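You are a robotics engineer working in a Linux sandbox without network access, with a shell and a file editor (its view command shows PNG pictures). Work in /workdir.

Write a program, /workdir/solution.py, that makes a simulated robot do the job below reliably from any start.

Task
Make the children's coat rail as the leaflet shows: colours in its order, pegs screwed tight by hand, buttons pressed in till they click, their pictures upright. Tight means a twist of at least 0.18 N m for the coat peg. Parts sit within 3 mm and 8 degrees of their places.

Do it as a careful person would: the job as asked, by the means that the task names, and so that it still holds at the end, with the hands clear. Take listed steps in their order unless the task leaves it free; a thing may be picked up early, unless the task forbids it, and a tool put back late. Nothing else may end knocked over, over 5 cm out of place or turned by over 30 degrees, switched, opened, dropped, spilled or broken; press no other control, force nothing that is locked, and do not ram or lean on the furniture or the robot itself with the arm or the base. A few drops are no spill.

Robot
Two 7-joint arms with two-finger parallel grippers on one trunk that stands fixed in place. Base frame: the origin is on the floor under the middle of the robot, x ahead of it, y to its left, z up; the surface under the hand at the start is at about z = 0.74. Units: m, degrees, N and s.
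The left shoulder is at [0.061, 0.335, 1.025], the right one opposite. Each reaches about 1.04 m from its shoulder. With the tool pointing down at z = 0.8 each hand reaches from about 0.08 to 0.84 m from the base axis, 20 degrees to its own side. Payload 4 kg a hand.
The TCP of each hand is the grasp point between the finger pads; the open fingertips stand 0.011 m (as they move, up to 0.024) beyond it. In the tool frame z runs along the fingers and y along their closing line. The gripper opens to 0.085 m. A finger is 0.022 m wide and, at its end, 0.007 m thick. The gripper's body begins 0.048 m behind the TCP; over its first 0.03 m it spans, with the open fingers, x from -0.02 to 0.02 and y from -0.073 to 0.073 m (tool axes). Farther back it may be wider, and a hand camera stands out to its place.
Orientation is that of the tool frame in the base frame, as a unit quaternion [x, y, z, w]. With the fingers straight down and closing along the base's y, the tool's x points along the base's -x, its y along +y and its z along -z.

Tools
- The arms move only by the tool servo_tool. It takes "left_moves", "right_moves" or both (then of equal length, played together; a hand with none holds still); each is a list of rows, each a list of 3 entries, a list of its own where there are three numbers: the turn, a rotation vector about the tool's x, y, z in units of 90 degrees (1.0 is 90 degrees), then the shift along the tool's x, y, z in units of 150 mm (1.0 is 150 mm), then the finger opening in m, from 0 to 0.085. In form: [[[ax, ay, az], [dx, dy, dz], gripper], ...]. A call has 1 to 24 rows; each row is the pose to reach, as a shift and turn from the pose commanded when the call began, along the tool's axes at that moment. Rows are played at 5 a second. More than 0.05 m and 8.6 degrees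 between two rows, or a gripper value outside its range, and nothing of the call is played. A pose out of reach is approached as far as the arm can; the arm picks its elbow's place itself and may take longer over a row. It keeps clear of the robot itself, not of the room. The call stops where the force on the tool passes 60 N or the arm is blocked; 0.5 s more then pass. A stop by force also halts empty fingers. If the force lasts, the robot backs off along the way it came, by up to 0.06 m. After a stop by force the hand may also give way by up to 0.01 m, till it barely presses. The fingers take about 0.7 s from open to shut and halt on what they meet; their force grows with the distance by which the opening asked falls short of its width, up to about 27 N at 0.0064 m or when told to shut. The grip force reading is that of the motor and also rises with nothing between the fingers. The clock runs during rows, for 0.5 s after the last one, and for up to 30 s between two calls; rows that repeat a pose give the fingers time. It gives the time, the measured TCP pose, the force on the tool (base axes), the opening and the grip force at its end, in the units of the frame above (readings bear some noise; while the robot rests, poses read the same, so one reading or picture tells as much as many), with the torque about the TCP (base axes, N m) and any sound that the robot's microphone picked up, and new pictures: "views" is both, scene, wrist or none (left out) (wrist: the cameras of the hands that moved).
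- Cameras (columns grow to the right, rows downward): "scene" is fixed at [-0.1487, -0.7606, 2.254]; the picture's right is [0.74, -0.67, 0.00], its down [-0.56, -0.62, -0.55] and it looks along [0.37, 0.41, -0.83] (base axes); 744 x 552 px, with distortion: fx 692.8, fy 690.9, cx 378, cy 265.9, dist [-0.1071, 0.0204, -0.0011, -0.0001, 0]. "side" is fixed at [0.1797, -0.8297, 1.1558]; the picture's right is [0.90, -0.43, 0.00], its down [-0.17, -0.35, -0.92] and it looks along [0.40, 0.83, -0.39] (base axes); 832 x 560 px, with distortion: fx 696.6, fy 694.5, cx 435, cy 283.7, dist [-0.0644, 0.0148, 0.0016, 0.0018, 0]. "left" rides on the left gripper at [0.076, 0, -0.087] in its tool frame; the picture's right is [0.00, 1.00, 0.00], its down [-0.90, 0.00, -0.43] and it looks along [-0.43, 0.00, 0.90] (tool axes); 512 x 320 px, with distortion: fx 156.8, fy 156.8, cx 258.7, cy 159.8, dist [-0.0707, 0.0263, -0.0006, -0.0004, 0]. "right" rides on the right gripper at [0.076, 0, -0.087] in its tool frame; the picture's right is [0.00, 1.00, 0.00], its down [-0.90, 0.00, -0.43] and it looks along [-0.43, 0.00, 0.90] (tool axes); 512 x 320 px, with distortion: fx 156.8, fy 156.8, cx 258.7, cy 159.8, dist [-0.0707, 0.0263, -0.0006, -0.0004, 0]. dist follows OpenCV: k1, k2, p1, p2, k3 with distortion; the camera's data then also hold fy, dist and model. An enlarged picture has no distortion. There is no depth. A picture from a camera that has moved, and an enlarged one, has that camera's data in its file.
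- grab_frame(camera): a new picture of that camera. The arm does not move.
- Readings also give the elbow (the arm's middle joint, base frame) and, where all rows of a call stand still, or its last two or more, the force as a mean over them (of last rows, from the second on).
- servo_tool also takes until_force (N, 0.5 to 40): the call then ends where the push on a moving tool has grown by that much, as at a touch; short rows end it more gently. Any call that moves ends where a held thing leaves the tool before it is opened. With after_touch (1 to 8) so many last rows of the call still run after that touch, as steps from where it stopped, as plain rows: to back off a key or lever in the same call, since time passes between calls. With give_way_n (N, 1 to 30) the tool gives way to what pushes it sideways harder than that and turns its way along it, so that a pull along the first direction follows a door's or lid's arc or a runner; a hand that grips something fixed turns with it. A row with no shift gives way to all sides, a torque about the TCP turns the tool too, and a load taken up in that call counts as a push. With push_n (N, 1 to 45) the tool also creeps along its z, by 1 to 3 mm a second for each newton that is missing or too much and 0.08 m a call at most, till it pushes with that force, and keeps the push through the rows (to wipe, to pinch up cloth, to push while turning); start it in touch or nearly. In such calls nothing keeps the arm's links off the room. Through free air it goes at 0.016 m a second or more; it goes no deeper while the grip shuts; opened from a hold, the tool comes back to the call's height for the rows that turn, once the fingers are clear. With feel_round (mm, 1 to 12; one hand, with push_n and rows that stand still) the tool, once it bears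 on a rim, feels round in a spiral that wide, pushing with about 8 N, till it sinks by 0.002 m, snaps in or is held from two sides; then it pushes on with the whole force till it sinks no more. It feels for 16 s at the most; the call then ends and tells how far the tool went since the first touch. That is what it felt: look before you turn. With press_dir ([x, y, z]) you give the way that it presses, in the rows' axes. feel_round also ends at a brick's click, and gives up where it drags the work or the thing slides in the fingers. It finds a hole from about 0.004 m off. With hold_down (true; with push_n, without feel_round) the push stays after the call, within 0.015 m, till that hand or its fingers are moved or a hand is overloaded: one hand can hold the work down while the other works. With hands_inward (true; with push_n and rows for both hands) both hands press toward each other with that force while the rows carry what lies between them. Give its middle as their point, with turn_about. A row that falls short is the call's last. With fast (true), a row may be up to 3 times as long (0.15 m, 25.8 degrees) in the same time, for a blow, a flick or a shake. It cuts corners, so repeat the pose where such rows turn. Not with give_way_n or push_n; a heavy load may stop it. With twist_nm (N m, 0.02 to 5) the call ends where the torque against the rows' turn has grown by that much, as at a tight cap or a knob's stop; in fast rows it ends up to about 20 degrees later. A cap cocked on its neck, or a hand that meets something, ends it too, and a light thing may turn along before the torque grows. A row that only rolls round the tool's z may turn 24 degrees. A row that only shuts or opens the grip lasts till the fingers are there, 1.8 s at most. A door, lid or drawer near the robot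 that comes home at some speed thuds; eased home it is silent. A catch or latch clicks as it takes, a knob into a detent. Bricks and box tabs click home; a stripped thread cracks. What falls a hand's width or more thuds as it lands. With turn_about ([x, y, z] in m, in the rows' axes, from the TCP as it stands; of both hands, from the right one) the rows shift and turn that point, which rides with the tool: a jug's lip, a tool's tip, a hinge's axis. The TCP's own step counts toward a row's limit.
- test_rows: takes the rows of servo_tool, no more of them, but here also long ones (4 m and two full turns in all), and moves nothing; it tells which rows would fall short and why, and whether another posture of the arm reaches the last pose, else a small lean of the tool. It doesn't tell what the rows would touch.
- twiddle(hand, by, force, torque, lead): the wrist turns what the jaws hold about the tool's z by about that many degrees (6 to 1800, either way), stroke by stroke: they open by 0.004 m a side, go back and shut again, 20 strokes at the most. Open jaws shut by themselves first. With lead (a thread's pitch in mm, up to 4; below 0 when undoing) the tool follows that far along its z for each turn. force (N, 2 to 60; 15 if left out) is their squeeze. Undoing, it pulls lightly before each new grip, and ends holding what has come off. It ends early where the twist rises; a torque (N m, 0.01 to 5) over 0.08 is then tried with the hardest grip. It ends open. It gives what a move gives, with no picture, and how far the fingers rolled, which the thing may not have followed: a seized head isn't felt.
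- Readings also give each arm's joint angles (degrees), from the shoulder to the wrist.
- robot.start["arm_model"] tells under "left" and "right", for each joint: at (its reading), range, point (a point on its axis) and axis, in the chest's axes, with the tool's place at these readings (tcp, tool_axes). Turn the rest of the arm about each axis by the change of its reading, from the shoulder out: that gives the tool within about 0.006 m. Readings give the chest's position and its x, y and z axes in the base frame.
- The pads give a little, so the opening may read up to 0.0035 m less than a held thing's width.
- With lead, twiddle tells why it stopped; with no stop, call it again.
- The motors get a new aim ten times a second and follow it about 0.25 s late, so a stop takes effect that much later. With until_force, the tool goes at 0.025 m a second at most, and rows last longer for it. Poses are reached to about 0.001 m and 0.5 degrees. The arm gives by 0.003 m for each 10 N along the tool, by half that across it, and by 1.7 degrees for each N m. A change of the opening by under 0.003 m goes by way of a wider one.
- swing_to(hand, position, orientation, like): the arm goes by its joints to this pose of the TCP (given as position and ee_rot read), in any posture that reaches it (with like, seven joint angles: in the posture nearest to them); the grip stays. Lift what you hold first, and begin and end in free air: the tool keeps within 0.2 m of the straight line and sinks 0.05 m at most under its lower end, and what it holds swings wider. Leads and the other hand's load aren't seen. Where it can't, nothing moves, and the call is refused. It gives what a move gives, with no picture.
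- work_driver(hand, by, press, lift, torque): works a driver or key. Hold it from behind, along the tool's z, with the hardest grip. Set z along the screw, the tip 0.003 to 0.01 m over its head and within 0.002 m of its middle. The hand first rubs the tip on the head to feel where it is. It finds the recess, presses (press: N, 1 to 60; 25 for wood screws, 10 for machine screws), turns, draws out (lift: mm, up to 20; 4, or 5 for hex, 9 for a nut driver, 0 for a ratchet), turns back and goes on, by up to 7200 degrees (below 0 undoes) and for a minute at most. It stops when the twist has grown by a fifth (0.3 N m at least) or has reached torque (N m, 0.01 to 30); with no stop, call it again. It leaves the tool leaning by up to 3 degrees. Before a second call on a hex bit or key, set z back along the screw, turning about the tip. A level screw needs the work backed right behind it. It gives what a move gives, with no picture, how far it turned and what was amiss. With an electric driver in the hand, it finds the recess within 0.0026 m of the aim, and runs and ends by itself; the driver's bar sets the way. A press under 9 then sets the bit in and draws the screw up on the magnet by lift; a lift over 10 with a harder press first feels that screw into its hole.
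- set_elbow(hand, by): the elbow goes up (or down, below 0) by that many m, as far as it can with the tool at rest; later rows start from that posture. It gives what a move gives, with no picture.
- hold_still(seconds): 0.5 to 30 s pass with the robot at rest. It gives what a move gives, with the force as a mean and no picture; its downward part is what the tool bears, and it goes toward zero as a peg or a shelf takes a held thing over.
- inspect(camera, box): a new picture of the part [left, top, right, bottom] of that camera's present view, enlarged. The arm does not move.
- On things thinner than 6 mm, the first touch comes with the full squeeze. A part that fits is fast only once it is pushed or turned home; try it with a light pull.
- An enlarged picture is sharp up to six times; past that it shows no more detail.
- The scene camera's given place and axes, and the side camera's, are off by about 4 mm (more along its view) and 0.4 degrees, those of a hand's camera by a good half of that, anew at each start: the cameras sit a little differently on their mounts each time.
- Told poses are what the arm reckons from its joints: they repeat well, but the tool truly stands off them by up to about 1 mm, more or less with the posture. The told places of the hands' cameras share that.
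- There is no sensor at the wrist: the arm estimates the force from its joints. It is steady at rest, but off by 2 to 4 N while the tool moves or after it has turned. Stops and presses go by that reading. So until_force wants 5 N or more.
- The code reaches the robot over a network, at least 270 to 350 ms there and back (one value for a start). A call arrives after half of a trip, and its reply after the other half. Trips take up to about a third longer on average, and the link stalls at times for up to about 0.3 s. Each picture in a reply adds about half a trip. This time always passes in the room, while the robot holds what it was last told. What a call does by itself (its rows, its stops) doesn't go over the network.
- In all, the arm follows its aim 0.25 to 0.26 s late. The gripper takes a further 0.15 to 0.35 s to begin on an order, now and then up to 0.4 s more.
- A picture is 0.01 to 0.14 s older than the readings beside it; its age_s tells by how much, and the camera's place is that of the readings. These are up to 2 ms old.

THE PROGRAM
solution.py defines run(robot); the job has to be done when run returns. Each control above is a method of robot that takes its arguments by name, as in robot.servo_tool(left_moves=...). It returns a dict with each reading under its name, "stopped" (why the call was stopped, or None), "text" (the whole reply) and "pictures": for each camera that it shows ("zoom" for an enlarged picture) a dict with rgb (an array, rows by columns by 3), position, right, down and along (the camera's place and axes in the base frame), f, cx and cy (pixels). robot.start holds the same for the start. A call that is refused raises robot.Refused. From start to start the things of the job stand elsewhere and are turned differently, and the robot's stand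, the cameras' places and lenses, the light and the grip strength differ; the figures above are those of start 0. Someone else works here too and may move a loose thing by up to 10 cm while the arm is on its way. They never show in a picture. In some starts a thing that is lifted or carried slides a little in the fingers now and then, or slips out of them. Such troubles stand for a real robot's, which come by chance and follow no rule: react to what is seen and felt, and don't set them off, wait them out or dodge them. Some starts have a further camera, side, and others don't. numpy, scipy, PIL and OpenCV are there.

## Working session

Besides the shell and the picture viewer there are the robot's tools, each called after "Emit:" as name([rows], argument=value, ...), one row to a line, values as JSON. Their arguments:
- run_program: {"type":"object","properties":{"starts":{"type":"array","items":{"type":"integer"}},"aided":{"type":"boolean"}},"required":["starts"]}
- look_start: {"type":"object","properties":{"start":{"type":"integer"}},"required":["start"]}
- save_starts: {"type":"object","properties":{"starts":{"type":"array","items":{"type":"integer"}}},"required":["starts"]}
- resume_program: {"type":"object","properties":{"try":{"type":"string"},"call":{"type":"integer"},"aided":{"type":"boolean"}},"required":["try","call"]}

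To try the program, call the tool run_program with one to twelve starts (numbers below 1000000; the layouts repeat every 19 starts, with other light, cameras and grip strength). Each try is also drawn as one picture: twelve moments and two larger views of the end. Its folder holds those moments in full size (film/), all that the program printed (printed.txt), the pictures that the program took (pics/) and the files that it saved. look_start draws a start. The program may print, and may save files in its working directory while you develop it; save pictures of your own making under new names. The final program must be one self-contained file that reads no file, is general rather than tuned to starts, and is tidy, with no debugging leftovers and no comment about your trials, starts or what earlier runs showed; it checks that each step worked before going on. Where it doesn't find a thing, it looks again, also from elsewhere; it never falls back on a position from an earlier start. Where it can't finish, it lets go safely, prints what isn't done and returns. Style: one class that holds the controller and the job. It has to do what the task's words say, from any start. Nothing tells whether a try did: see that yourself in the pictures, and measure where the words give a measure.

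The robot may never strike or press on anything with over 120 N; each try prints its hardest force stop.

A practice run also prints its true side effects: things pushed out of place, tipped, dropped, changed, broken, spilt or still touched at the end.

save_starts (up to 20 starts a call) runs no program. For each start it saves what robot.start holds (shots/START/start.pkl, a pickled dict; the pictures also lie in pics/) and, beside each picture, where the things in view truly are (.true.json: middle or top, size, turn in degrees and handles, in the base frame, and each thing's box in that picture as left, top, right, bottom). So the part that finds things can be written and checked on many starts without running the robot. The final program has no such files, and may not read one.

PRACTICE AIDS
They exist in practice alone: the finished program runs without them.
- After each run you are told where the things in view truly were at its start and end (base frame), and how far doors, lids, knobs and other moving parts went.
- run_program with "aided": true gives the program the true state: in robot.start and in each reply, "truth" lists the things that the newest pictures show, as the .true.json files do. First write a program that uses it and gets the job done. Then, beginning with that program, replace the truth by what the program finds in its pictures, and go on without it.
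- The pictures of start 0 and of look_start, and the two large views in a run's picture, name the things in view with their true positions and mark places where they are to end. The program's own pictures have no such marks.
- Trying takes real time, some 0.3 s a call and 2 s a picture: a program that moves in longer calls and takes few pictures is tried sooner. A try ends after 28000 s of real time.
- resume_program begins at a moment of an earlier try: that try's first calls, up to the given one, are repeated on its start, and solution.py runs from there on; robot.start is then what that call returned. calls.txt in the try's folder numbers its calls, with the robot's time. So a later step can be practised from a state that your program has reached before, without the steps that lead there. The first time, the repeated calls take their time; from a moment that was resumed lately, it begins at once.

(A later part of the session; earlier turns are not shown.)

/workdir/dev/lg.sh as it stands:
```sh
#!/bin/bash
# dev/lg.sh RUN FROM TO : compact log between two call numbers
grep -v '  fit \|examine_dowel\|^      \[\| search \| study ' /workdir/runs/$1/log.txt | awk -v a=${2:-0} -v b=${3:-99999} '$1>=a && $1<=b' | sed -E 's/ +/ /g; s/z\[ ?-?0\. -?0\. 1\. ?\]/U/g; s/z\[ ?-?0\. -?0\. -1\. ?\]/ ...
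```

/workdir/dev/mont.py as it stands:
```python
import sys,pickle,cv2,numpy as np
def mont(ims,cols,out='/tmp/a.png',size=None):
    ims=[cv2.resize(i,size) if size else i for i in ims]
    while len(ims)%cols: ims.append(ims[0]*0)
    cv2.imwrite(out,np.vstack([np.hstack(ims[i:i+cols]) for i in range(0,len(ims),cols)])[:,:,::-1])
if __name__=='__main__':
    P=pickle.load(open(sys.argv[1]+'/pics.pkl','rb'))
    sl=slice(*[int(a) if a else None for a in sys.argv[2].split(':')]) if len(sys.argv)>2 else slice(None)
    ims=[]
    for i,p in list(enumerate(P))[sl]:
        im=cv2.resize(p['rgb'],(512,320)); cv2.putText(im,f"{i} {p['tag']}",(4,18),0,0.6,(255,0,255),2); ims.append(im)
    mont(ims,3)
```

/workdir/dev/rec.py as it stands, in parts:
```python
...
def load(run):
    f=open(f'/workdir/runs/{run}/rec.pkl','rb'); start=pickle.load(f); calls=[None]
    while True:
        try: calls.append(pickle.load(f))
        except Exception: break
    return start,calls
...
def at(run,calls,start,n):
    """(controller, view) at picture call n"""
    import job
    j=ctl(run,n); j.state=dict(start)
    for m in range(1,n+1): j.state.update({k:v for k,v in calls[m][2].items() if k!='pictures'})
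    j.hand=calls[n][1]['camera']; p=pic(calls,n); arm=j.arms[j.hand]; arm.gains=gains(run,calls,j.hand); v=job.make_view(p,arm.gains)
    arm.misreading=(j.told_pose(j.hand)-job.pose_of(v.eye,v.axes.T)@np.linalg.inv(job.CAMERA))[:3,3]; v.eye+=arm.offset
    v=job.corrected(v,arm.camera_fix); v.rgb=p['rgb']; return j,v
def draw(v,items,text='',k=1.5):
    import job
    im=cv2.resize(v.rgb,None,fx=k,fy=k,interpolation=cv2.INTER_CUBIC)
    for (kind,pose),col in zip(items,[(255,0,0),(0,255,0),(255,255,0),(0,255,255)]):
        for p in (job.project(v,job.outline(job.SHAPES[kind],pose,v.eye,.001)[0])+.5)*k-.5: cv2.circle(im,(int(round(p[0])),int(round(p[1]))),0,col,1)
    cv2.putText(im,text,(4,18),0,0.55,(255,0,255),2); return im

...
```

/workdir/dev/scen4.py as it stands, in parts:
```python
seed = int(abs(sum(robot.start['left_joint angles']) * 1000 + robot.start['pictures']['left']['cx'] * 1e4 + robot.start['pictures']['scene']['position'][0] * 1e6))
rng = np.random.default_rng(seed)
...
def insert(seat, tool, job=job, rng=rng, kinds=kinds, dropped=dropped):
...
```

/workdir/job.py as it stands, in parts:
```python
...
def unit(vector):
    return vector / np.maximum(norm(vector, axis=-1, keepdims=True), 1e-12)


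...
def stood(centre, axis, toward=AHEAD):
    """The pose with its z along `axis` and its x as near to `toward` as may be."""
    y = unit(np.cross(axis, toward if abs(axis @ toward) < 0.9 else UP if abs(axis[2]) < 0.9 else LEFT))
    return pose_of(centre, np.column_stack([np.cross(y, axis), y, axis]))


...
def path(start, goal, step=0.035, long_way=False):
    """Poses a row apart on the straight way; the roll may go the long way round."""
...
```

View /workdir/dev/sheet.png

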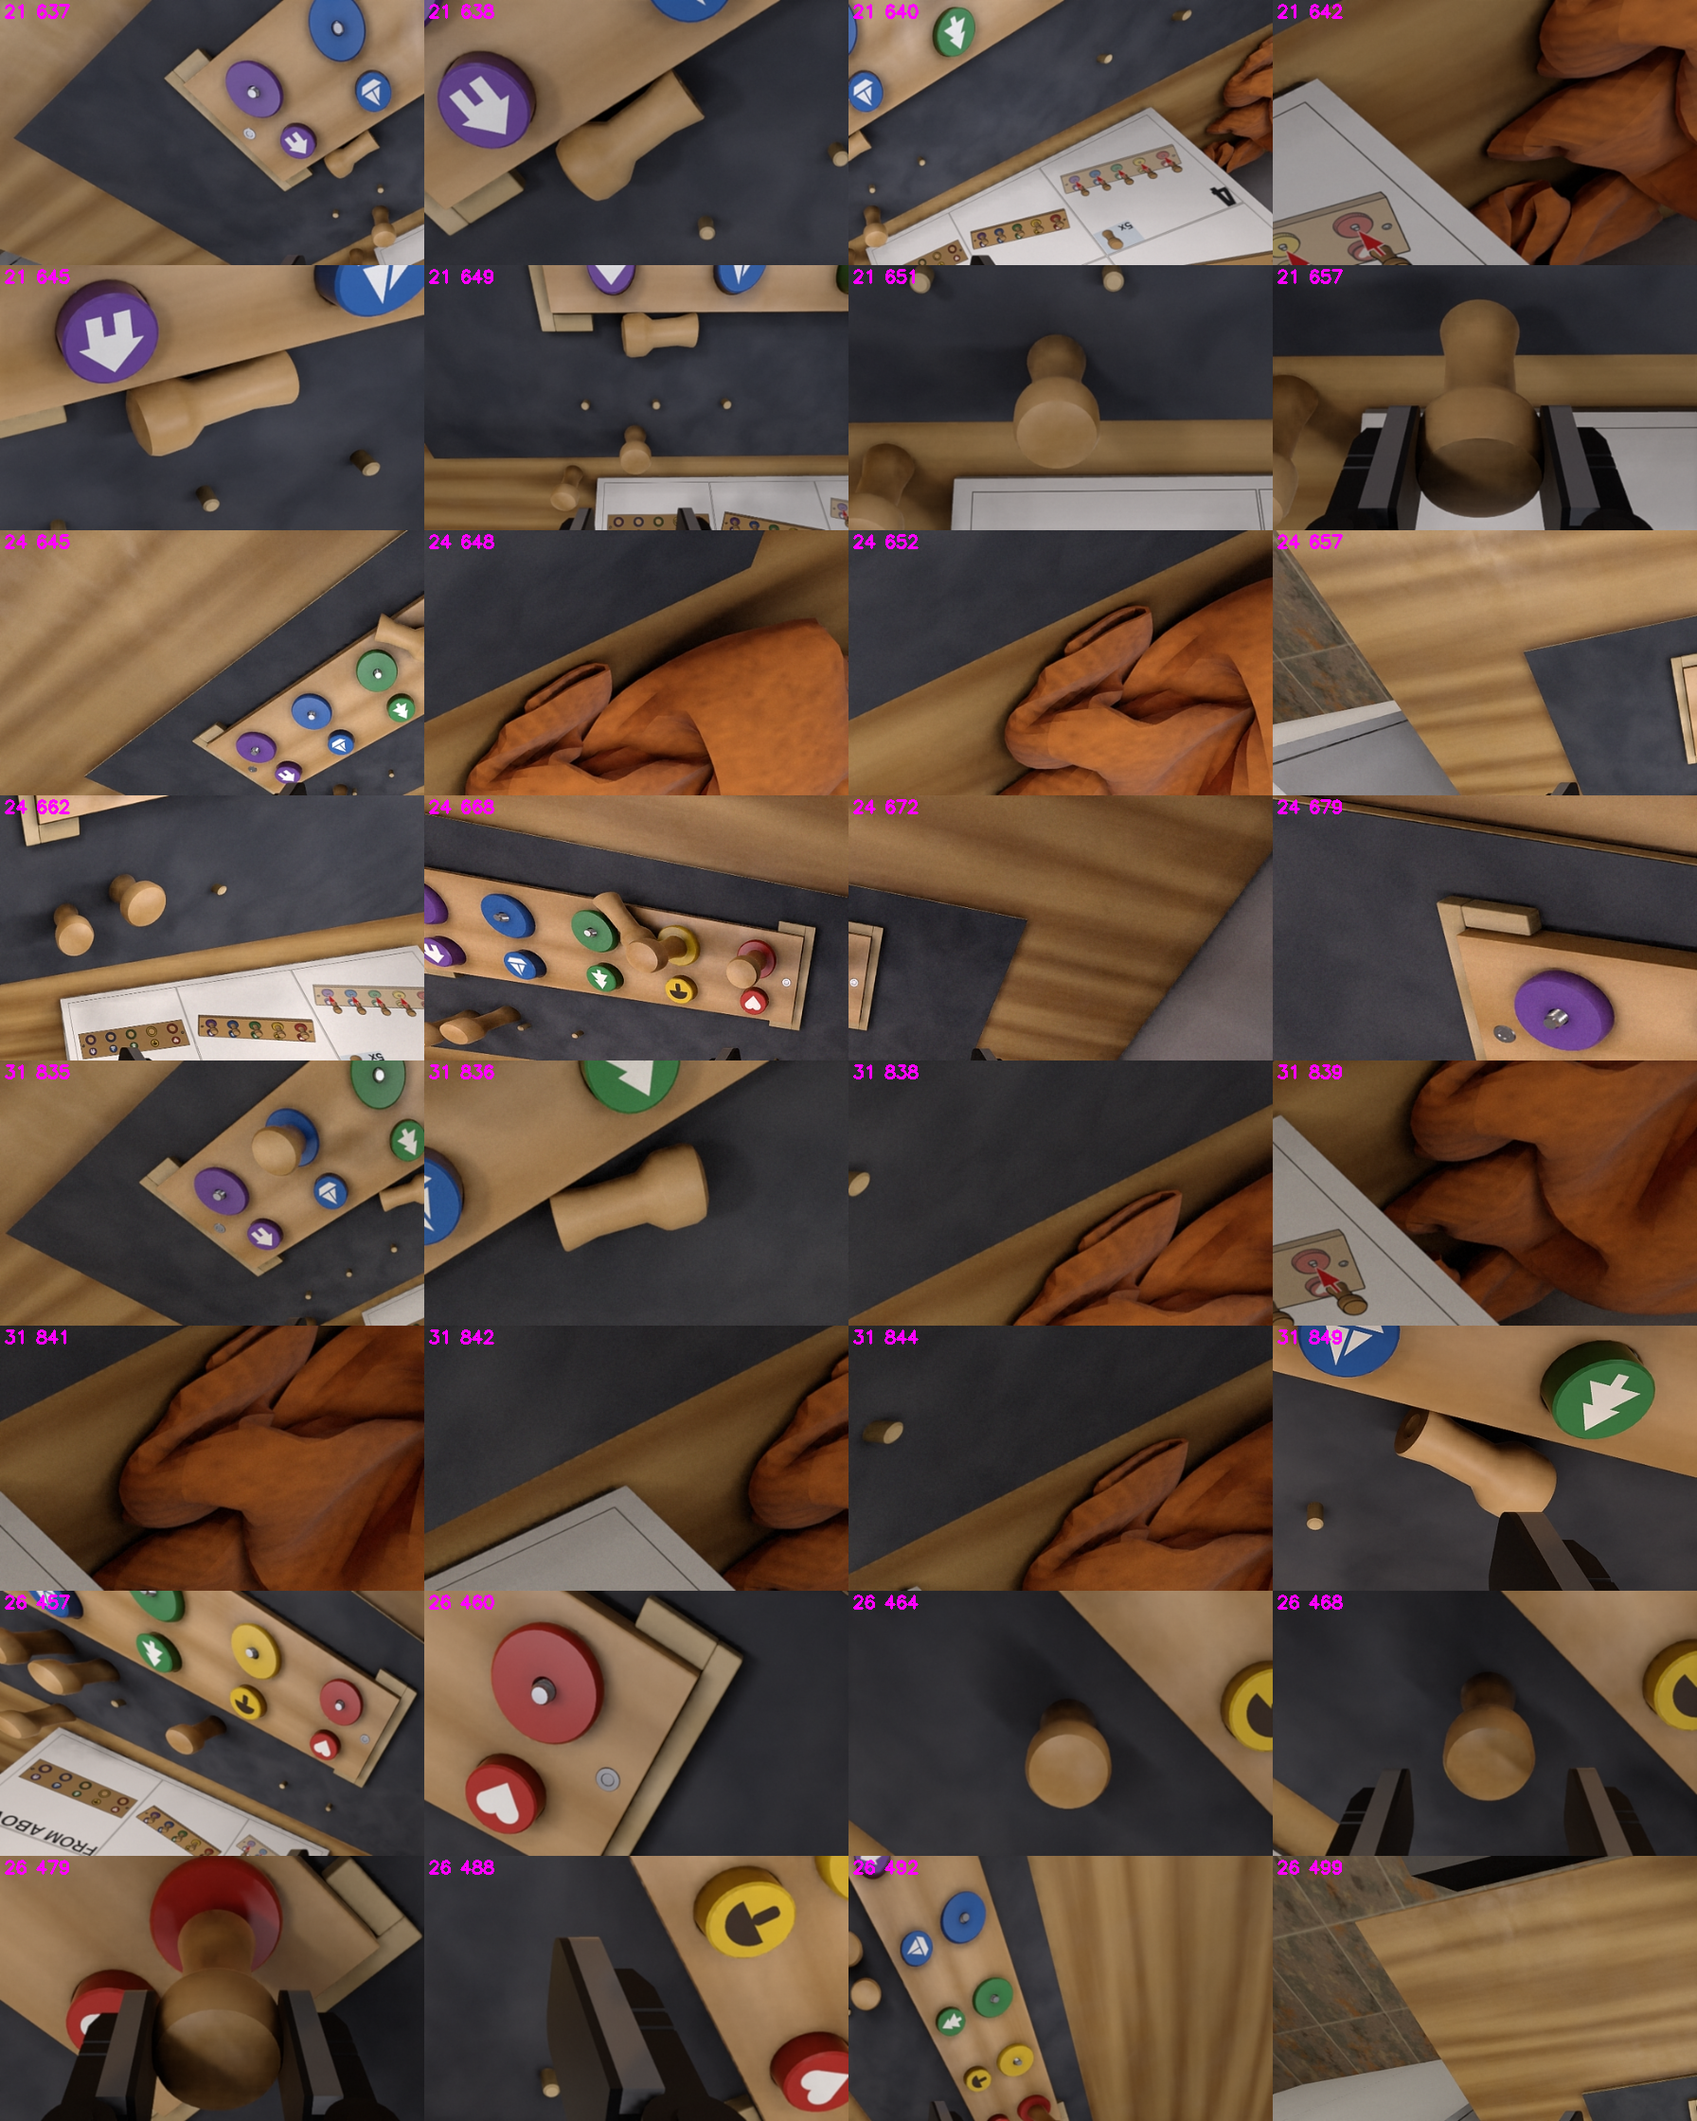

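```bash
cd /workdir; python3 - <<'EOF'
import sys; sys.path.insert(0,'dev')
from rec import *
s,c=load('021_start26')
for n in list(range(484,499))+[522,537,538,555,570,571]:
    r=c[n][2]; k=c[n][1]
    if c[n][0]=='inspect': print(n,'inspect'); continue
    print(n,c[n][0],[ (a,len(b)) if 'moves' in a else (a,b) for a,b in k.items()],np.round(r['left_joint angles']),np.array(r['left_position']),'|',r['stopped'],'|',r['text'][:330].replace('\n',' ') if n>=493 else '')
EOF
W=170 dev/lg.sh 021_start26 586 1130 | grep -v "examine.*None$" | cut -c1-170 | head -90
```

```text
484 servo_tool [('left_moves', 5)] [  0.  35. -22.  88.  15.  60.  61.] [0.5397 0.2102 0.9014] | None | 
485 inspect
486 servo_tool [('left_moves', 7)] [ 23.  64. -25.  26.  23.  93.  86.] [0.6644 0.0071 0.9242] | None | 
487 inspect
488 inspect
489 inspect
490 servo_tool [('left_moves', 2)] [ 26.  66. -25.  12.  23. 103.  89.] [0.6647 0.0064 0.9645] | None | 
491 inspect
492 inspect
493 inspect
494 inspect
495 inspect
496 servo_tool [('left_moves', 5)] [ 28.  68. -24.   1.  23. 110.  92.] [0.6635 0.0074 0.9847] | None | time: 891.3 left_position: [0.6635, 0.0074, 0.9847] left_ee_rot: [-0.498, 0.867, -0.001, 0.0] left_force: [0.2, 0.0, -1.7] left_wrist_torque: [0.0, 0.2, -0.07] left_gripper_width: 0.0447 left_finger_force: 0.0 left_joint angles: [27.9, 68.5, -23.6, 1.1, 23.4, 110.5, 91.9] left_elbow: [0.4079, 0.1531, 1.1819] left hand out of rea
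497 swing_to [('hand', 'left'), ('position', [0.32, 0.39, 0.98]), ('like', [0, 20, 0, 115, 0, 45, 135]), ('orientation', [-0.3826834323650897, 0.9238795325112867, 0.0, 0.0])] [ 24.  63. -23.  12.  22. 106.  96.] [0.6699 0.039  0.9949] | stopped (left hand): the arm was blocked (hand on something outside); the commanded pose is now the measured one | time: 893.5 left_position: [0.6699, 0.039, 0.9949] left_ee_rot: [-0.469, 0.883, 0.004, 0.007] left_force: [0.2, -1.0, -1.0] left_wrist_torque: [0.2, 0.1, -0.12] left_gripper_width: 0.0447 left_finger_force: 0.1 left_joint angles: [23.7, 63.2, -22.7, 11.9, 21.8, 105.7, 95.9] left_elbow: [0.4051, 0.185, 1.2169] right_position: [0.
498 servo_tool [('right_moves', 6)] [ 24.  63. -23.  13.  22. 105.  96.] [0.6693 0.039  0.9948] | None | time: 895.6 left_position: [0.6693, 0.039, 0.9948] left_ee_rot: [-0.469, 0.883, 0.005, 0.007] left_force: [0.3, -2.6, -0.9] left_wrist_torque: [0.41, 0.16, -0.09] left_gripper_width: 0.0447 left_finger_force: 0.1 left_joint angles: [23.6, 62.9, -22.7, 12.7, 21.8, 105.3, 95.6] left_elbow: [0.4039, 0.1861, 1.2189] right_position: 
522 servo_tool [('right_moves', 5)] [ 24.  64. -22.   9.  22. 108.  95.] [0.6686 0.0423 0.9943] | None | time: 953.5 left_position: [0.6686, 0.0423, 0.9943] left_ee_rot: [-0.479, 0.878, 0.007, -0.001] left_force: [9.5, -1.0, -4.0] left_wrist_torque: [0.42, 0.98, 0.66] left_gripper_width: 0.0447 left_finger_force: 0.1 left_joint angles: [23.9, 64.4, -22.5, 9.0, 21.7, 108.0, 95.4] left_elbow: [0.408, 0.1819, 1.2091] right_position: [
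537 servo_tool [('left_moves', 5)] [ 26.  67. -22.   1.  22. 112.  98.] [0.6694 0.0415 0.9984] | None | time: 976.0 left_position: [0.6694, 0.0415, 0.9984] left_ee_rot: [-0.469, 0.883, 0.01, 0.002] left_force: [1.9, -1.6, -2.1] left_wrist_torque: [0.36, 0.4, -0.06] left_gripper_width: 0.0447 left_finger_force: 0.1 left_joint angles: [25.5, 67.2, -21.7, 1.3, 22.4, 112.4, 98.3] left_elbow: [0.4121, 0.1691, 1.1901] left hand out of r
538 swing_to [('hand', 'left'), ('position', [0.32, 0.39, 0.98]), ('like', [0, 20, 0, 115, 0, 45, 135]), ('orientation', [-0.3826834323650897, 0.9238795325112867, 0.0, 0.0])] [ 24.  66. -18.   5.  18. 111. 100.] [0.6698 0.0497 0.9998] | stopped (left hand): the arm was blocked (forearm on something outside); the commanded pose is now the measured one | time: 977.7 left_position: [0.6698, 0.0497, 0.9998] left_ee_rot: [-0.458, 0.889, 0.013, 0.001] left_force: [0.2, -1.5, -1.8] left_wrist_torque: [0.27, 0.08, -0.01] left_gripper_width: 0.0447 left_finger_force: 0.1 left_joint angles: [24.4, 65.5, -17.5, 5.0, 17.9, 110.9, 99.9] left_elbow: [0.4101, 0.1772, 1.2009] right_position: 
555 servo_tool [('right_moves', 5)] [ 24.  66. -17.   3.  18. 112. 100.] [0.6711 0.0541 1.    ] | stopped in row 3 (left hand): the arm was blocked (hand on the other arm); the commanded pose is now the measured one | time: 1037.8 left_position: [0.6711, 0.0541, 1.0] left_ee_rot: [-0.466, 0.884, 0.015, 0.0] left_force: [1.3, -1.5, -1.6] left_wrist_torque: [0.27, 0.2, 0.04] left_gripper_width: 0.0447 left_finger_force: 0.1 left_joint angles: [24.3, 66.2, -17.3, 3.2, 18.0, 112.1, 99.6] left_elbow: [0.4129, 0.1768, 1.196] right_position: [0.5851
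570 servo_tool [('left_moves', 5)] [ 25.  67. -18.   1.  19. 113. 100.] [0.6712 0.0537 0.9999] | None | time: 1061.9 left_position: [0.6712, 0.0537, 0.9999] left_ee_rot: [-0.464, 0.886, 0.016, 0.002] left_force: [0.3, -1.4, -1.6] left_wrist_torque: [0.24, 0.22, -0.06] left_gripper_width: 0.0447 left_finger_force: 0.1 left_joint angles: [24.7, 67.0, -17.6, 1.3, 18.9, 113.1, 100.1] left_elbow: [0.4141, 0.1738, 1.191] left hand out o
571 swing_to [('hand', 'left'), ('position', [0.32, 0.39, 0.98]), ('like', [0, 20, 0, 115, 0, 45, 135]), ('orientation', [-0.3826834323650897, 0.9238795325112867, 0.0, 0.0])] [ 24.  65. -15.   5.  16. 111. 101.] [0.6725 0.0611 1.0001] | stopped (left hand): the arm was blocked; the commanded pose is now the measured one | time: 1063.7 left_position: [0.6725, 0.0611, 1.0001] left_ee_rot: [-0.457, 0.889, 0.019, 0.003] left_force: [2.0, -1.5, 0.0] left_wrist_torque: [0.37, 0.4, -0.09] left_gripper_width: 0.0447 left_finger_force: 0.1 left_joint angles: [23.8, 65.4, -14.8, 5.1, 16.0, 111.3, 101.0] left_elbow: [0.412, 0.1811, 1.2022] right_position: [
 586 1097.1 * servo_tool None None [ 22. 44. -14. 65. 17. 62. 132.] [ 0.6369 -0.0369 0.9337] 0.0848
 586 1126.0 mount RAISED the hand did not get through: it fell short
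 586 1126.0 recover right -> None
 586 1126.0 === MOUNT peg 3
 587 1129.5 mount RAISED the hand did not get through: it fell short
 587 1129.5 recover right -> None
 587 1129.5 === MOUNT peg 3
 601 1148.2 rest right -> None [-18. -1. -4. 121. -0. 59. 149.]
 602 1148.2 * servo_tool None None [ 24. 67. -14. 2. 16. 114. 102.] [0.6711 0.061 1.0001] 0.0447
 603 1150.7 * swing_to tside); the commanded pose is now the measured one None None [ 22. 65. -11. 7. 12. 112. 104.] [0.674 0.0815 1.0003] 0.0447
 603 1152.6 rest left -> None [ 22. 65. -11. 7. 12. 112. 104.]
 617 1182.6 * servo_tool None None [ 19. 51. -22. 54. 25. 67. 131.] [ 0.68 -0.0364 0.9254] 0.0848
 617 1202.0 mount RAISED the hand did not get through: it fell short
 617 1202.0 recover right -> None
 617 1202.0 === MOUNT peg 3
 631 1221.7 rest right -> None [-29. -0. -15. 120. -0. 60. 150.]
 632 1221.7 * servo_tool None None [ 23. 67. 2. 1. 0. 115. 105.] [0.6726 0.0829 1.0005] 0.0447
 633 1229.2 * swing_to locked; the commanded pose is now the measured one None None [ 21. 64. 1. 8. 0. 112. 107.] [0.675 0.1041 1.0006] 0.0447
 633 1231.0 rest left -> None [ 21. 64. 1. 8. 0. 112. 107.]
 641 1234.2 * set_elbow None None [ 23. 23. -29. 94. 12. 66. 116.] [ 0.3735 -0.0354 0.9798] 0.0848
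 652 1286.1 examine right (button,collar) red [0.8988 0.4705 0.756 ] -> [red collar <[540.4 212. 770.2] U b0.0>]
 676 1366.8 rest right -> None [-31. -0. -16. 120. -0. 60. 150.]
 677 1366.8 * servo_tool None None [ 22. 66. 58. 2. -56. 118. 108.] [0.6726 0.1055 1.0009] 0.0447
 678 1372.3 * swing_to locked; the commanded pose is now the measured one None None [ 21. 65. 56. 5. -54. 116. 108.] [0.6768 0.115 1.0004] 0.0447
 678 1374.0 rest left -> None [ 21. 65. 56. 5. -54. 116. 108.]
 690 1398.0 * set_elbow None None [ 5. 34. -24. 80. 14. 68. 140.] [ 0.5445 -0.1643 0.951 ] 0.0848
 695 1420.2 plan_pick right . <[540.1 -52. 803.5] U b0.0> rec -> {hand=right tool=<[658.7 -42.9 815.2] D b90.0> direct=True cost=1.0027 manner=rec}
 698 1441.4 examine right (peg) None [ 0.6587 -0.0429 0.7795] . -> [None peg <[658.8 -42.6 779.5] U b0.0>]
 700 1444.6 examine right (peg) None [ 0.6588 -0.0426 0.7795] . -> [None peg <[658.5 -42.9 779.5] U b0.0>]
 700 1444.6 close_in right . {hand=right tool=<[658.7 -42.9 815.2] D b90.0> direct=True cost=1.0027 manner=rec} -> True
 701 1447.9 approach right <[658.5 -42.9 841.2] D b90.0> <[658.5 -42.9 815.2] D b90.0> -> False <[657.9 -42.3 814.3] D b90.4> (-0.2000,0.0000,-0.1000)
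 702 1450.0 close_on right . <[658.5 -42.9 779.5] U b0.0> <[658.5 -42.9 815.2] D b90.0> -> None <[658.1 -42.2 815. ] D b90.4> 0.0300 [ 0.6 -2.2 -2.1] [-0.6 -0.2 1.3] [24.
 704 1452.5 measure_grip right -> None <[-1. -0.2 36.1] D b90.4>
 708 1461.0 DROPPED None peg [ 0.5197 -0.1346 0.9014]
 708 1461.0 mount RAISED test drop
 711 1464.3 examine right (peg) None [ 0.384 -0.226 0.7541] -> [None peg <[ 384.9 -225.3 754.5] z[-0.94 0.34 0.08] b-15.4>?]
 719 1464.3 recover right -> None cpu20.5
 719 1464.3 TRUTH [0.331 0.431 0.754] tilt 85 [0.54 0.211 0.804] tilt 0 [ 0.383 -0.226 0.754] tilt 85 [ 0.653 -0.087 0.779] tilt 0 [ 0.757 -0.115 0.779] tilt 0
 719 1464.3 === MOUNT peg 3
 738 1510.7 rest right -> None [-28. -1. -13. 121. -0. 59. 150.]
 739 1510.7 * servo_tool None None [ 20. 66. 54. 3. -53. 118. 107.] [0.6745 0.115 1.0004] 0.0447
 740 1513.1 * swing_to locked; the commanded pose is now the measured one None None [ 20. 66. 53. 3. -53. 117. 107.] [0.6782 0.1223 1.0005] 0.0447
 740 1514.6 rest left -> None [ 20. 66. 53. 3. -53. 117. 107.]
 748 1517.8 * set_elbow None None [ 24. 22. -27. 94. 11. 66. 116.] [ 0.3733 -0.0356 0.9797] 0.0853
 760 1568.0 examine right (button,collar) red [0.9017 0.4707 0.756 ] -> [red collar <[540.4 212. 770.2] U b0.0>]
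 787 1651.0 rest right -> None [-26. -1. -13. 121. -0. 60. 149.]
 788 1651.0 * servo_tool None None [ 20. 66. 53. 2. -53. 118. 106.] [0.6756 0.1218 1.0008] 0.0447
 789 1653.4 * swing_to tside); the commanded pose is now the measured one None None [ 19. 66. 53. 3. -53. 118. 106.] [0.6795 0.1295 1.0005] 0.0447
 789 1655.0 rest left -> None [ 19. 66. 53. 3. -53. 118. 106.]
 804 1682.7 * set_elbow None None [ 8. 33. -18. 81. 11. 67. 143.] [ 0.5436 -0.1649 0.9502] 0.0853
 810 1709.4 plan_pick right . <[540.1 -52. 803.5] U b0.0> rec -> {hand=right tool=<[653.9 -85.4 815.2] D b135.0> direct=True cost=0.4512 manner=rec}
 814 1731.5 examine right (peg) None [ 0.6539 -0.0854 0.7795] . -> [None peg <[653.8 -86.2 779.5] U b-0.0>]
 816 1735.2 examine right (peg) None [ 0.6538 -0.0862 0.7795] . -> [None peg <[654. -86.3 779.5] U b-0.0>]
 816 1735.2 close_in right . {hand=right tool=<[653.9 -85.4 815.2] D b135.0> direct=True cost=0.4512 manner=rec} -> True
 817 1738.3 approach right <[654. -86.3 841.2] D b135.0> <[654. -86.3 815.2] D b135.0> -> False <[653.7 -87. 815.1] z[-0.01 0. -1. ] b135.0> (-0.1000,1.0000,1.0000)
 818 1740.5 close_on right . <[654. -86.3 779.5] U b-0.0> <[654. -86.3 815.2] D b135.0> -> None <[654.2 -86.7 815.5] z[-0.01 -0. -1. ] b135.0> 0.0300 [ 1. 0. -2.4] [-1. 0
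 820 1742.2 measure_grip right -> None <[ 0.1 -0.3 36.3] D b135.0>
 824 1746.9 measure_seat right peg <[540.1 -52. 803.5] U b0.0> -> <[540.8 -52.5 803.5] U b0.0>
 825 1746.9 measure_grip right -> None <[-0.3 -0.1 36.7] D b135.0>
 827 1749.8 measure_grip right -> None <[-0.3 -0.2 36.7] D b135.0>
 827 1749.8 line_up right . <[540.8 -52.5 803.5] U b0.0> <[540.3 -51.9 839.8] D b135.0> -> <[540.7 -52.2 840.2] D b135.0> <[540.7 -53. 851.1] D b134.9>
 828 1749.8 * servo_tool touch None None [ 26. 44. -8. 79. 6. 57. 101.] [ 0.5403 -0.0529 0.8452] 0.0300
 828 1752.8 approach right <[540.7 -52.2 850.2] D b135.0> <[540.7 -52.2 837.2] D b135.0> -> True <[541. -52.4 845.4] D b135.4> (0.4000,-0.5000,0.5000)
 828 1752.8 enter right . <[540.7 -52.2 840.2] D b135.0> -> True <[541. -52.4 845.4] D b135.4>
 829 1752.8 * twiddle None 900.0000 [ 39. 45. 18. 80. -16. 57. -62.] [ 0.5403 -0.0527 0.8424] 0.0445
 830 1816.0 * twiddle he twist at the wrist rose to the torque asked for None 558.0000 [ 33. 44. 7. 80. -7. 57. -43.] [ 0.5398 -0.0526 0.8427] 0.0445
 830 1871.8 screw right -> True
 833 1874.9 check_seated right . <[540.8 -52.5 803.5] U b0.0> -> None
 833 1874.9 mount right peg 3 -> None cpu169.8
 833 1874.9 === MOUNT peg 4
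 851 1890.3 * set_elbow None None [ -3. 33. -26. 84. 15. 67. 144.] [ 0.543 -0.215 0.9496] 0.0853
 855 1906.7 rest right -> None [-31. -0. -18. 120. 0. 60. 149.]
 856 1906.7 * servo_tool None None [ 18. 66. 55. 2. -55. 118. 106.] [0.6775 0.1301 1.0005] 0.0447
 857 1910.8 * swing_to locked; the commanded pose is now the measured one None None [ 18. 66. 54. 2. -55. 118. 106.] [0.6811 0.1373 1.0003] 0.0447
 857 1912.3 rest left -> None [ 18. 66. 54. 2. -55. 118. 106.]
 866 1916.2 * set_elbow None None [ 21. 23. -31. 94. 13. 67. 115.] [ 0.3732 -0.0359 0.9796] 0.0853
 877 1980.0 examine right (button,collar) red [0.901 0.4707 0.756 ] -> [red collar <[540.4 212. 770.2] U b0.0>]
 903 2090.4 rest right -> None [-31. -0. -18. 120. 0. 60. 149.]
 904 2090.4 * servo_tool None None [ 18. 66. 54. 2. -55. 118. 106.] [0.6789 0.1371 1.0006] 0.0447
 905 2094.0 * swing_to locked; the commanded pose is now the measured one None None [ 17. 66. 54. 3. -55. 118. 106.] [0.6831 0.146 1.0001] 0.0447
 905 2095.6 rest left -> None [ 17. 66. 54. 3. -55. 118. 106.]
 919 2132.7 * set_elbow None None [ 4. 34. -25. 81. 15. 68. 139.] [ 0.5443 -0.1648 0.9502] 0.0853
 928 2185.1 examine right (peg) None [ 0.7592 -0.1127 0.778 ] . -> [None peg <[ 758.9 -113.3 778.7] U b-0.0>?]
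 930 2187.5 examine right (peg) None [ 0.7589 -0.1133 0.7787] . -> [None peg <[ 759.6 -115. 778.8] z[-0.01 0. 1. ] b-0.0>]
 930 2187.5 plan_pick right . <[ 540.1 -140. 803.5] U b0.0> rec -> {hand=right tool=<[ 753.9 -115. 813.6] z[ 0.32 -0. -0.95] b180.0> direct=False cost=13.1470 manner=rec}
 933 2191.1 examine right (peg) None [ 0.7596 -0.115 0.7788] . -> [None peg <[ 759.4 -113.9 778.2] U b-0.0>]
 935 2194.3 examine right (peg) None [ 0.7594 -0.1139 0.7782] . -> [None peg <[ 759.1 -114. 778.7] U b0.0>]
 935 2194.3 close_in right . {hand=right tool=<[ 753.9 -115. 813.6] z[ 0.32 -0. -0.95] b180.0> direct=False cost=13.1470 manner=rec} -> True
 936 2197.3 approach right <[ 745.4 -114.1 838.3] z[ 0.31 0. -0.95] b179.9> <[ 753.5 -114.1 813.6] z[ 0.31 0. -0.95] b179.9> -> False <[ 753.9 -113.5 813.1] z[ 0.32 0. -0
 937 2198.7 close_on right . <[ 759.1 -114. 778.7] U b0.0> <[ 753.5 -114.1 813.6] z[ 0.31 0. -0.95] b179.9> -> None <[ 753.8 -113.8 812.9] z[ 0.32 0.01 -0.95] b-179.9> 0.
```

```bash
cd /workdir; n=$(grep "RAISED found no way" runs/021_start28/log.txt | head -1 | awk '{print $1}'); W=210 dev/lg.sh 021_start28 $((n-45)) $((n+16)) | cut -c1-210 | head -60; echo; n=$(grep "RAISED it does not lie" runs/021_start28/log.txt | head -1 | awk '{print $1}'); W=180 dev/lg.sh 021_start28 $((n-16)) $((n+3))|head -20; echo; grep -l "blocked\|out of reach" runs/0[12]*/log.txt | head -20; grep -h " \* servo_tool None" runs/021_*/log.txt | wc -l
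```

```text
 317 496.2 close_on right . <[416.6 38.1 744.2] U b-0.0> <[416.6 38.1 763.5] D b135.0> -> None <[416.5 37.8 763.9] z[-0. 0.01 -1. ] b134.5> 0.0437 [-0.9 -2.3 -0.6] [ 0.3 -0.1 -0.7] [41. 47. -7. 93. 8. 40. 82.]
 319 497.9 measure_grip right -> None <[-0.2 0.1 19.4] D b134.5>
 323 503.2 measure_seat right collar <[542. 34. 770.2] U b-0.0> -> <[542.3 33.9 770.2] U b-0.0>
 324 503.2 measure_grip right -> None <[-0.3 0.1 19.5] D b134.5>
 326 506.3 measure_grip right -> None <[-0.4 0. 19.7] D b134.5>
 326 506.3 line_up right . <[542.3 33.9 770.2] U b-0.0> <[541.8 34.1 789.6] D b150.0> -> <[542. 34.1 789.9] D b150.0> <[542.1 33.7 808.6] D b149.9>
 327 510.3 approach right <[542. 34.1 807.9] D b150.0> <[542. 34.1 786.9] D b150.0> -> False <[542.2 33.9 790. ] D b149.9> (-1.2000,-1.3000,5.5000)
 327 510.3 enter right . <[542. 34.1 789.9] D b150.0> -> True <[542.2 33.9 790. ] D b149.9>
 330 514.1 check_seated right . <[542.3 33.9 770.2] U b-0.0> -> None
 330 514.1 mount right collar 2 -> None cpu1.6
 330 514.1 === MOUNT collar 3
 331 519.0 rest right -> None [-16. -1. -2. 121. -0. 60. 149.]
 333 522.0 examine left (collar) blue [0.4515 0.3028 0.7538] . -> [blue collar <[452.2 303.3 752. ] z[-0.37 -0.01 0.93] b1.6>]
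 333 522.0 plan_pick left . <[542. -54. 770.2] U b-0.0> rec -> {hand=left tool=<[443.7 303. 771.8] z[ 0.08 -0.08 -0.99] b-164.7> direct=False cost=12.0459 manner=rec} cpu6.4
 337 531.9 examine left (collar) blue [0.4522 0.3033 0.752 ] . -> [blue collar <[450.6 302.8 754.2] z[-0.52 -0. 0.86] b1.8>]
 337 531.9 close_in left . {hand=left tool=<[443.7 303. 771.8] z[ 0.08 -0.08 -0.99] b-164.7> direct=False cost=12.0459 manner=rec} -> False cpu1.1
 337 531.9 plan_pick left . <[542. -54. 770.2] U b-0.0> rec -> {hand=left tool=<[441. 302.7 773.9] z[ 0.12 0. -0.99] b-179.7> direct=False cost=12.3684 manner=rec} cpu8.5
 341 545.1 examine left (collar) blue [0.4506 0.3028 0.7542] . -> [blue collar <[450.2 302.9 754.7] z[-0.55 0.02 0.83] b1.8>]
 343 549.5 examine left (collar) blue [0.4502 0.3029 0.7547] . -> [blue collar <[451.6 302.7 752. ] z[-0.37 0.01 0.93] b1.6>]
 343 549.5 close_in left . {hand=left tool=<[441. 302.7 773.9] z[ 0.12 0. -0.99] b-179.7> direct=False cost=12.3684 manner=rec} -> False cpu1.4
 343 549.5 plan_pick left . <[542. -54. 770.2] U b-0.0> rec -> {hand=left tool=<[443.1 302.9 771.8] z[ 0.08 -0.08 -0.99] b-167.4> direct=False cost=12.0668 manner=rec} cpu6.2
 348 559.7 examine left (collar) blue [0.4516 0.3027 0.752 ] . -> [blue collar <[450.8 302.7 754.1] z[-0.51 0.02 0.86] b1.9>]
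 348 559.7 close_in left . {hand=left tool=<[443.1 302.9 771.8] z[ 0.08 -0.08 -0.99] b-167.4> direct=False cost=12.0668 manner=rec} -> False cpu1.2
 349 559.7 * set_elbow None None [-18. 21. -22. 118. 5. 38. 162.] [0.4325 0.3127 0.8803] 0.0585
 349 564.3 plan_pick left . <[542. -54. 770.2] U b-0.0> rec -> {hand=left tool=<[441.2 303. 773.9] z[ 0.12 -0. -0.99] b178.3> direct=False cost=12.3758 manner=rec} cpu7.3
 353 573.2 examine left (collar) blue [0.4508 0.3027 0.7541] . -> [blue collar <[452.6 302.9 750.7] z[-0.31 0.03 0.95] b1.3>]
 353 573.2 close_in left . {hand=left tool=<[441.2 303. 773.9] z[ 0.12 -0. -0.99] b178.3> direct=False cost=12.3758 manner=rec} -> False cpu1.0
 353 573.2 plan_pick left . <[542. -54. 770.2] U b-0.0> rec -> {hand=left tool=<[443.7 302.4 770. ] z[ 0.12 -0.12 -0.99] b-156.5> direct=False cost=11.9019 manner=rec} cpu2.0
 356 579.7 examine left (collar) blue [0.4526 0.3029 0.7507] . -> [blue collar <[450.4 302.5 754.5] z[-0.53 -0.01 0.85] b1.3>]
 356 579.7 close_in left . {hand=left tool=<[443.7 302.4 770. ] z[ 0.12 -0.12 -0.99] b-156.5> direct=False cost=11.9019 manner=rec} -> False
 356 579.7 plan_pick left . <[542. -54. 770.2] U b-0.0> rec -> {hand=left tool=<[442.4 302.4 775.3] z[ 0.04 0. -1. ] b-178.7> direct=False cost=12.4003 manner=rec} cpu8.1
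 360 591.7 examine left (collar) blue [0.4504 0.3025 0.7545] . -> [blue collar <[451.3 302.6 753.7] z[-0.49 0.01 0.87] b1.2>]
 362 596.2 examine left (collar) blue [0.4513 0.3026 0.7537] . -> [blue collar <[451.5 303. 751.6] z[-0.36 0.06 0.93] b0.6>]
 362 596.2 close_in left . {hand=left tool=<[442.4 302.4 775.3] z[ 0.04 0. -1. ] b-178.7> direct=False cost=12.4003 manner=rec} -> False cpu1.4
 362 596.2 mount RAISED found no way to grasp it
 363 599.2 recover left -> None
 363 599.2 === MOUNT collar 3
 363 599.2 plan_pick left . <[542. -54. 770.2] U b-0.0> rec -> {hand=left tool=<[443.4 304.4 771.6] z[ 0.05 -0.09 -0.99] b-175.8> direct=False cost=12.1040 manner=rec} cpu3.0
 367 603.5 examine left (collar) blue [0.4515 0.303 0.7516] . -> [blue collar <[451.1 302.3 753.9] z[-0.5 0.08 0.86] b1.5>]
 367 603.5 close_in left . {hand=left tool=<[443.4 304.4 771.6] z[ 0.05 -0.09 -0.99] b-175.8> direct=False cost=12.1040 manner=rec} -> False
 368 603.5 * set_elbow None None [-17. 22. -20. 116. 4. 40. 172.] [0.4359 0.3147 0.88 ] 0.0585
 368 607.9 plan_pick left . <[542. -54. 770.2] U b-0.0> rec -> {hand=left tool=<[438.2 304.4 770.6] z[ 0.31 -0.05 -0.95] b170.7> direct=False cost=12.4137 manner=rec} cpu9.7
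 374 630.8 examine left (collar) blue [0.4511 0.3023 0.7539] . -> [blue collar <[451.7 303. 752.4] z[-0.38 0. 0.92] b1.4>]
 374 630.8 close_in left . {hand=left tool=<[438.2 304.4 770.6] z[ 0.31 -0.05 -0.95] b170.7> direct=False cost=12.4137 manner=rec} -> False cpu1.4
 375 630.8 * set_elbow None None [ 45. 15. 54. 139. -52. 21. -118.] [0.4011 0.3111 0.8749] 0.0585
 375 635.5 plan_pick left . <[542. -54. 770.2] U b-0.0> rec -> {hand=left tool=<[441.9 301.1 771.1] z[ 0.23 -0.15 -0.96] b-136.6> direct=False cost=11.9867 manner=rec} cpu6.9

 689 1587.6 recover right -> None cpu21.6
 689 1587.6 TRUTH [0.539 0.211 0.804] tilt 0 [0.539 0.123 0.804] tilt 0 [ 0.54 -0.053 0.804] tilt 0 [ 0.487 -0.105 0.779] tilt 0 [ 0.671 -0.151 0.779] tilt 0
 689 1587.6 === MOUNT peg 4
 689 1587.6 plan_pick right . <[ 541.9 -142. 803.5] U b-0.0> rec -> {hand=left tool=<[ 489.3 -106.4 815.2] D b-135.0> direct=True cost=0.0333 manner=rec}
 690 1618.2 rest right -> None [-23. -1. -9. 121. -0. 60. 149.]
 693 1622.5 examine left (peg) None [ 0.51 -0.172 0.7795] -> None
 694 1622.5 examine left (peg) None [ 0.4893 -0.1064 0.7795] . -> [None peg <[ 489.8 -105.9 779.5] U b-0.0>]
 696 1626.7 examine left (peg) None [ 0.4898 -0.1059 0.7795] . -> [None peg <[ 489.6 -106.1 779.5] U b-0.0>]
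 696 1626.7 close_in left . {hand=left tool=<[ 489.3 -106.4 815.2] D b-135.0> direct=True cost=0.0333 manner=rec} -> True
 697 1629.9 approach left <[ 489.6 -106.1 841.2] D b-135.0> <[ 489.6 -106.1 815.2] D b-135.0> -> False <[ 489. -106.8 815.3] D b-134.8> (-0.2000,0.3000,-0.5000)
 698 1632.0 close_on left . <[ 489.6 -106.1 779.5] U b-0.0> <[ 489.6 -106.1 815.2] D b-135.0> -> None <[ 489.2 -106.5 815.8] D b-134.8> 0.0300 [-0.7 0.2 -0.6] [-1.2 0.1 0.2] [ 34. 
 700 1633.6 measure_grip left -> None <[-1.2 0. 36.4] D b-134.8>
 704 1639.0 measure_seat left peg <[ 541.9 -142. 803.5] U b-0.0> -> <[ 542.1 -141.6 803.5] U b-0.0>
 705 1639.0 measure_grip left -> None <[-1.6 -0. 36.9] D b-134.8>
 705 1639.0 line_up RAISED it does not lie right in the fingers
 705 1639.0 mount RAISED it does not lie right in the fingers

0
```

```bash
cd /workdir; grep -n "fit \|examine left (collar) blue" runs/021_start28/log.txt | awk '$2>=333 && $2<=353' | sed -E 's/ +/ /g' | cut -c1-150 | head -30; python3 - <<'EOF'
import sys; sys.path.insert(0,'dev')
from rec import *
import job; from job import *
run='021_start28'; s,c=load(run); ims=[]
for n in (333,337,341,343,348,353):
    j,v=at(run,c,s,n)
    t=[t for t in c[n][2]['truth'] if t['name']=='blue collar'][0]; print(n,t['centre'],t['tilt'],j.arms['left'].offset)
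    items=[('collar',stood(np.array([.4522,.3033,.752]),unit(np.array([-.37,0,.93])))),('collar',stood(np.array([.4506,.3028,.7542]),unit(np.array([-.52,0,.86]))))]
    ims.append(draw(v,items,str(n),1.25))
mont(ims,3,'/workdir/dev/sheet.png',size=(640,400))
EOF
```

```text
315: 333 522.0 fit 1 0.7922 collar <[451.6 302.8 752.8] z[-0.37 0. 0.93] b1.9> 0.5523
316: 333 522.0 fit 37 0.7967 collar <[451.6 302.8 752.8] z[-0.37 0. 0.93] b-5.6> 0.5464
317: 333 522.0 examine left (collar) blue [0.4515 0.3028 0.7538] [blue collar <[452.2 303.3 752. ] z[-0.37 -0.01 0.93] b1.6>] -> [blue collar <[452.2 
321: 337 531.9 fit 1 0.7593 collar <[454.7 302.7 747.2] z[-0.5 0.04 0.86] b2.1> U 0.6704
322: 337 531.9 fit 37 0.8047 collar <[454.5 302.8 747.7] z[-0.51 -0. 0.86] b0.1> U 0.6770
323: 337 531.9 examine left (collar) blue [0.4522 0.3033 0.752 ] [blue collar <[450.6 302.8 754.2] z[-0.52 -0. 0.86] b1.8>] -> [blue collar <[450.6 30
328: 341 545.1 fit 1 0.6848 collar <[453.8 302.8 748.5] z[-0.32 0. 0.95] b2.4> U 0.6826
329: 341 545.1 fit 37 0.7516 collar <[454.8 302.8 747.8] z[-0.55 0.01 0.84] b31.5> U 0.6805
330: 341 545.1 examine left (collar) blue [0.4506 0.3028 0.7542] [blue collar <[450.2 302.9 754.7] z[-0.55 0.02 0.83] b1.8>] -> [blue collar <[450.2 3
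331: 343 549.5 fit 1 0.8036 collar <[451.4 302.7 752.2] z[-0.37 0.01 0.93] b1.4> 0.5043
332: 343 549.5 fit 37 0.8106 collar <[451.5 302.7 752.2] z[-0.37 0.01 0.93] b-0.1> 0.5964
333: 343 549.5 examine left (collar) blue [0.4502 0.3029 0.7547] [blue collar <[451.6 302.7 752. ] z[-0.37 0.01 0.93] b1.6>] -> [blue collar <[451.6 3
338: 348 559.7 fit 1 0.6576 collar <[451.4 302.9 752.8] z[-0.44 0.08 0.89] b1.7> 0.6410
339: 348 559.7 fit 37 0.8141 collar <[454.6 302.8 747.7] z[-0.51 0.01 0.86] b0.3> U 0.6721
340: 348 559.7 examine left (collar) blue [0.4516 0.3027 0.752 ] [blue collar <[450.8 302.7 754.1] z[-0.51 0.02 0.86] b1.9>] -> [blue collar <[450.8 3
346: 353 573.2 fit 1 0.6748 collar <[451.6 302.8 752.6] z[-0.47 0.09 0.88] b1.6> 0.6564
347: 353 573.2 fit 37 0.7143 collar <[454.1 302.6 748.3] z[-0.33 0.03 0.94] b5.8> U 0.6833
348: 353 573.2 examine left (collar) blue [0.4508 0.3027 0.7541] [blue collar <[452.6 302.9 750.7] z[-0.31 0.03 0.95] b1.3>] -> [blue collar <[452.6 3
333 [0.449, 0.304, 0.751] 20 [ 0.0031 -0.0013  0.0005]
337 [0.449, 0.304, 0.751] 20 [ 0.0031 -0.0013  0.0005]
341 [0.449, 0.304, 0.751] 20 [ 0.0031 -0.0013  0.0005]
343 [0.449, 0.304, 0.751] 20 [ 0.0031 -0.0013  0.0005]
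348 [0.449, 0.304, 0.751] 20 [ 0.0031 -0.0013  0.0005]
353 [0.449, 0.304, 0.751] 20 [ 0.0031 -0.0013  0.0005]
```

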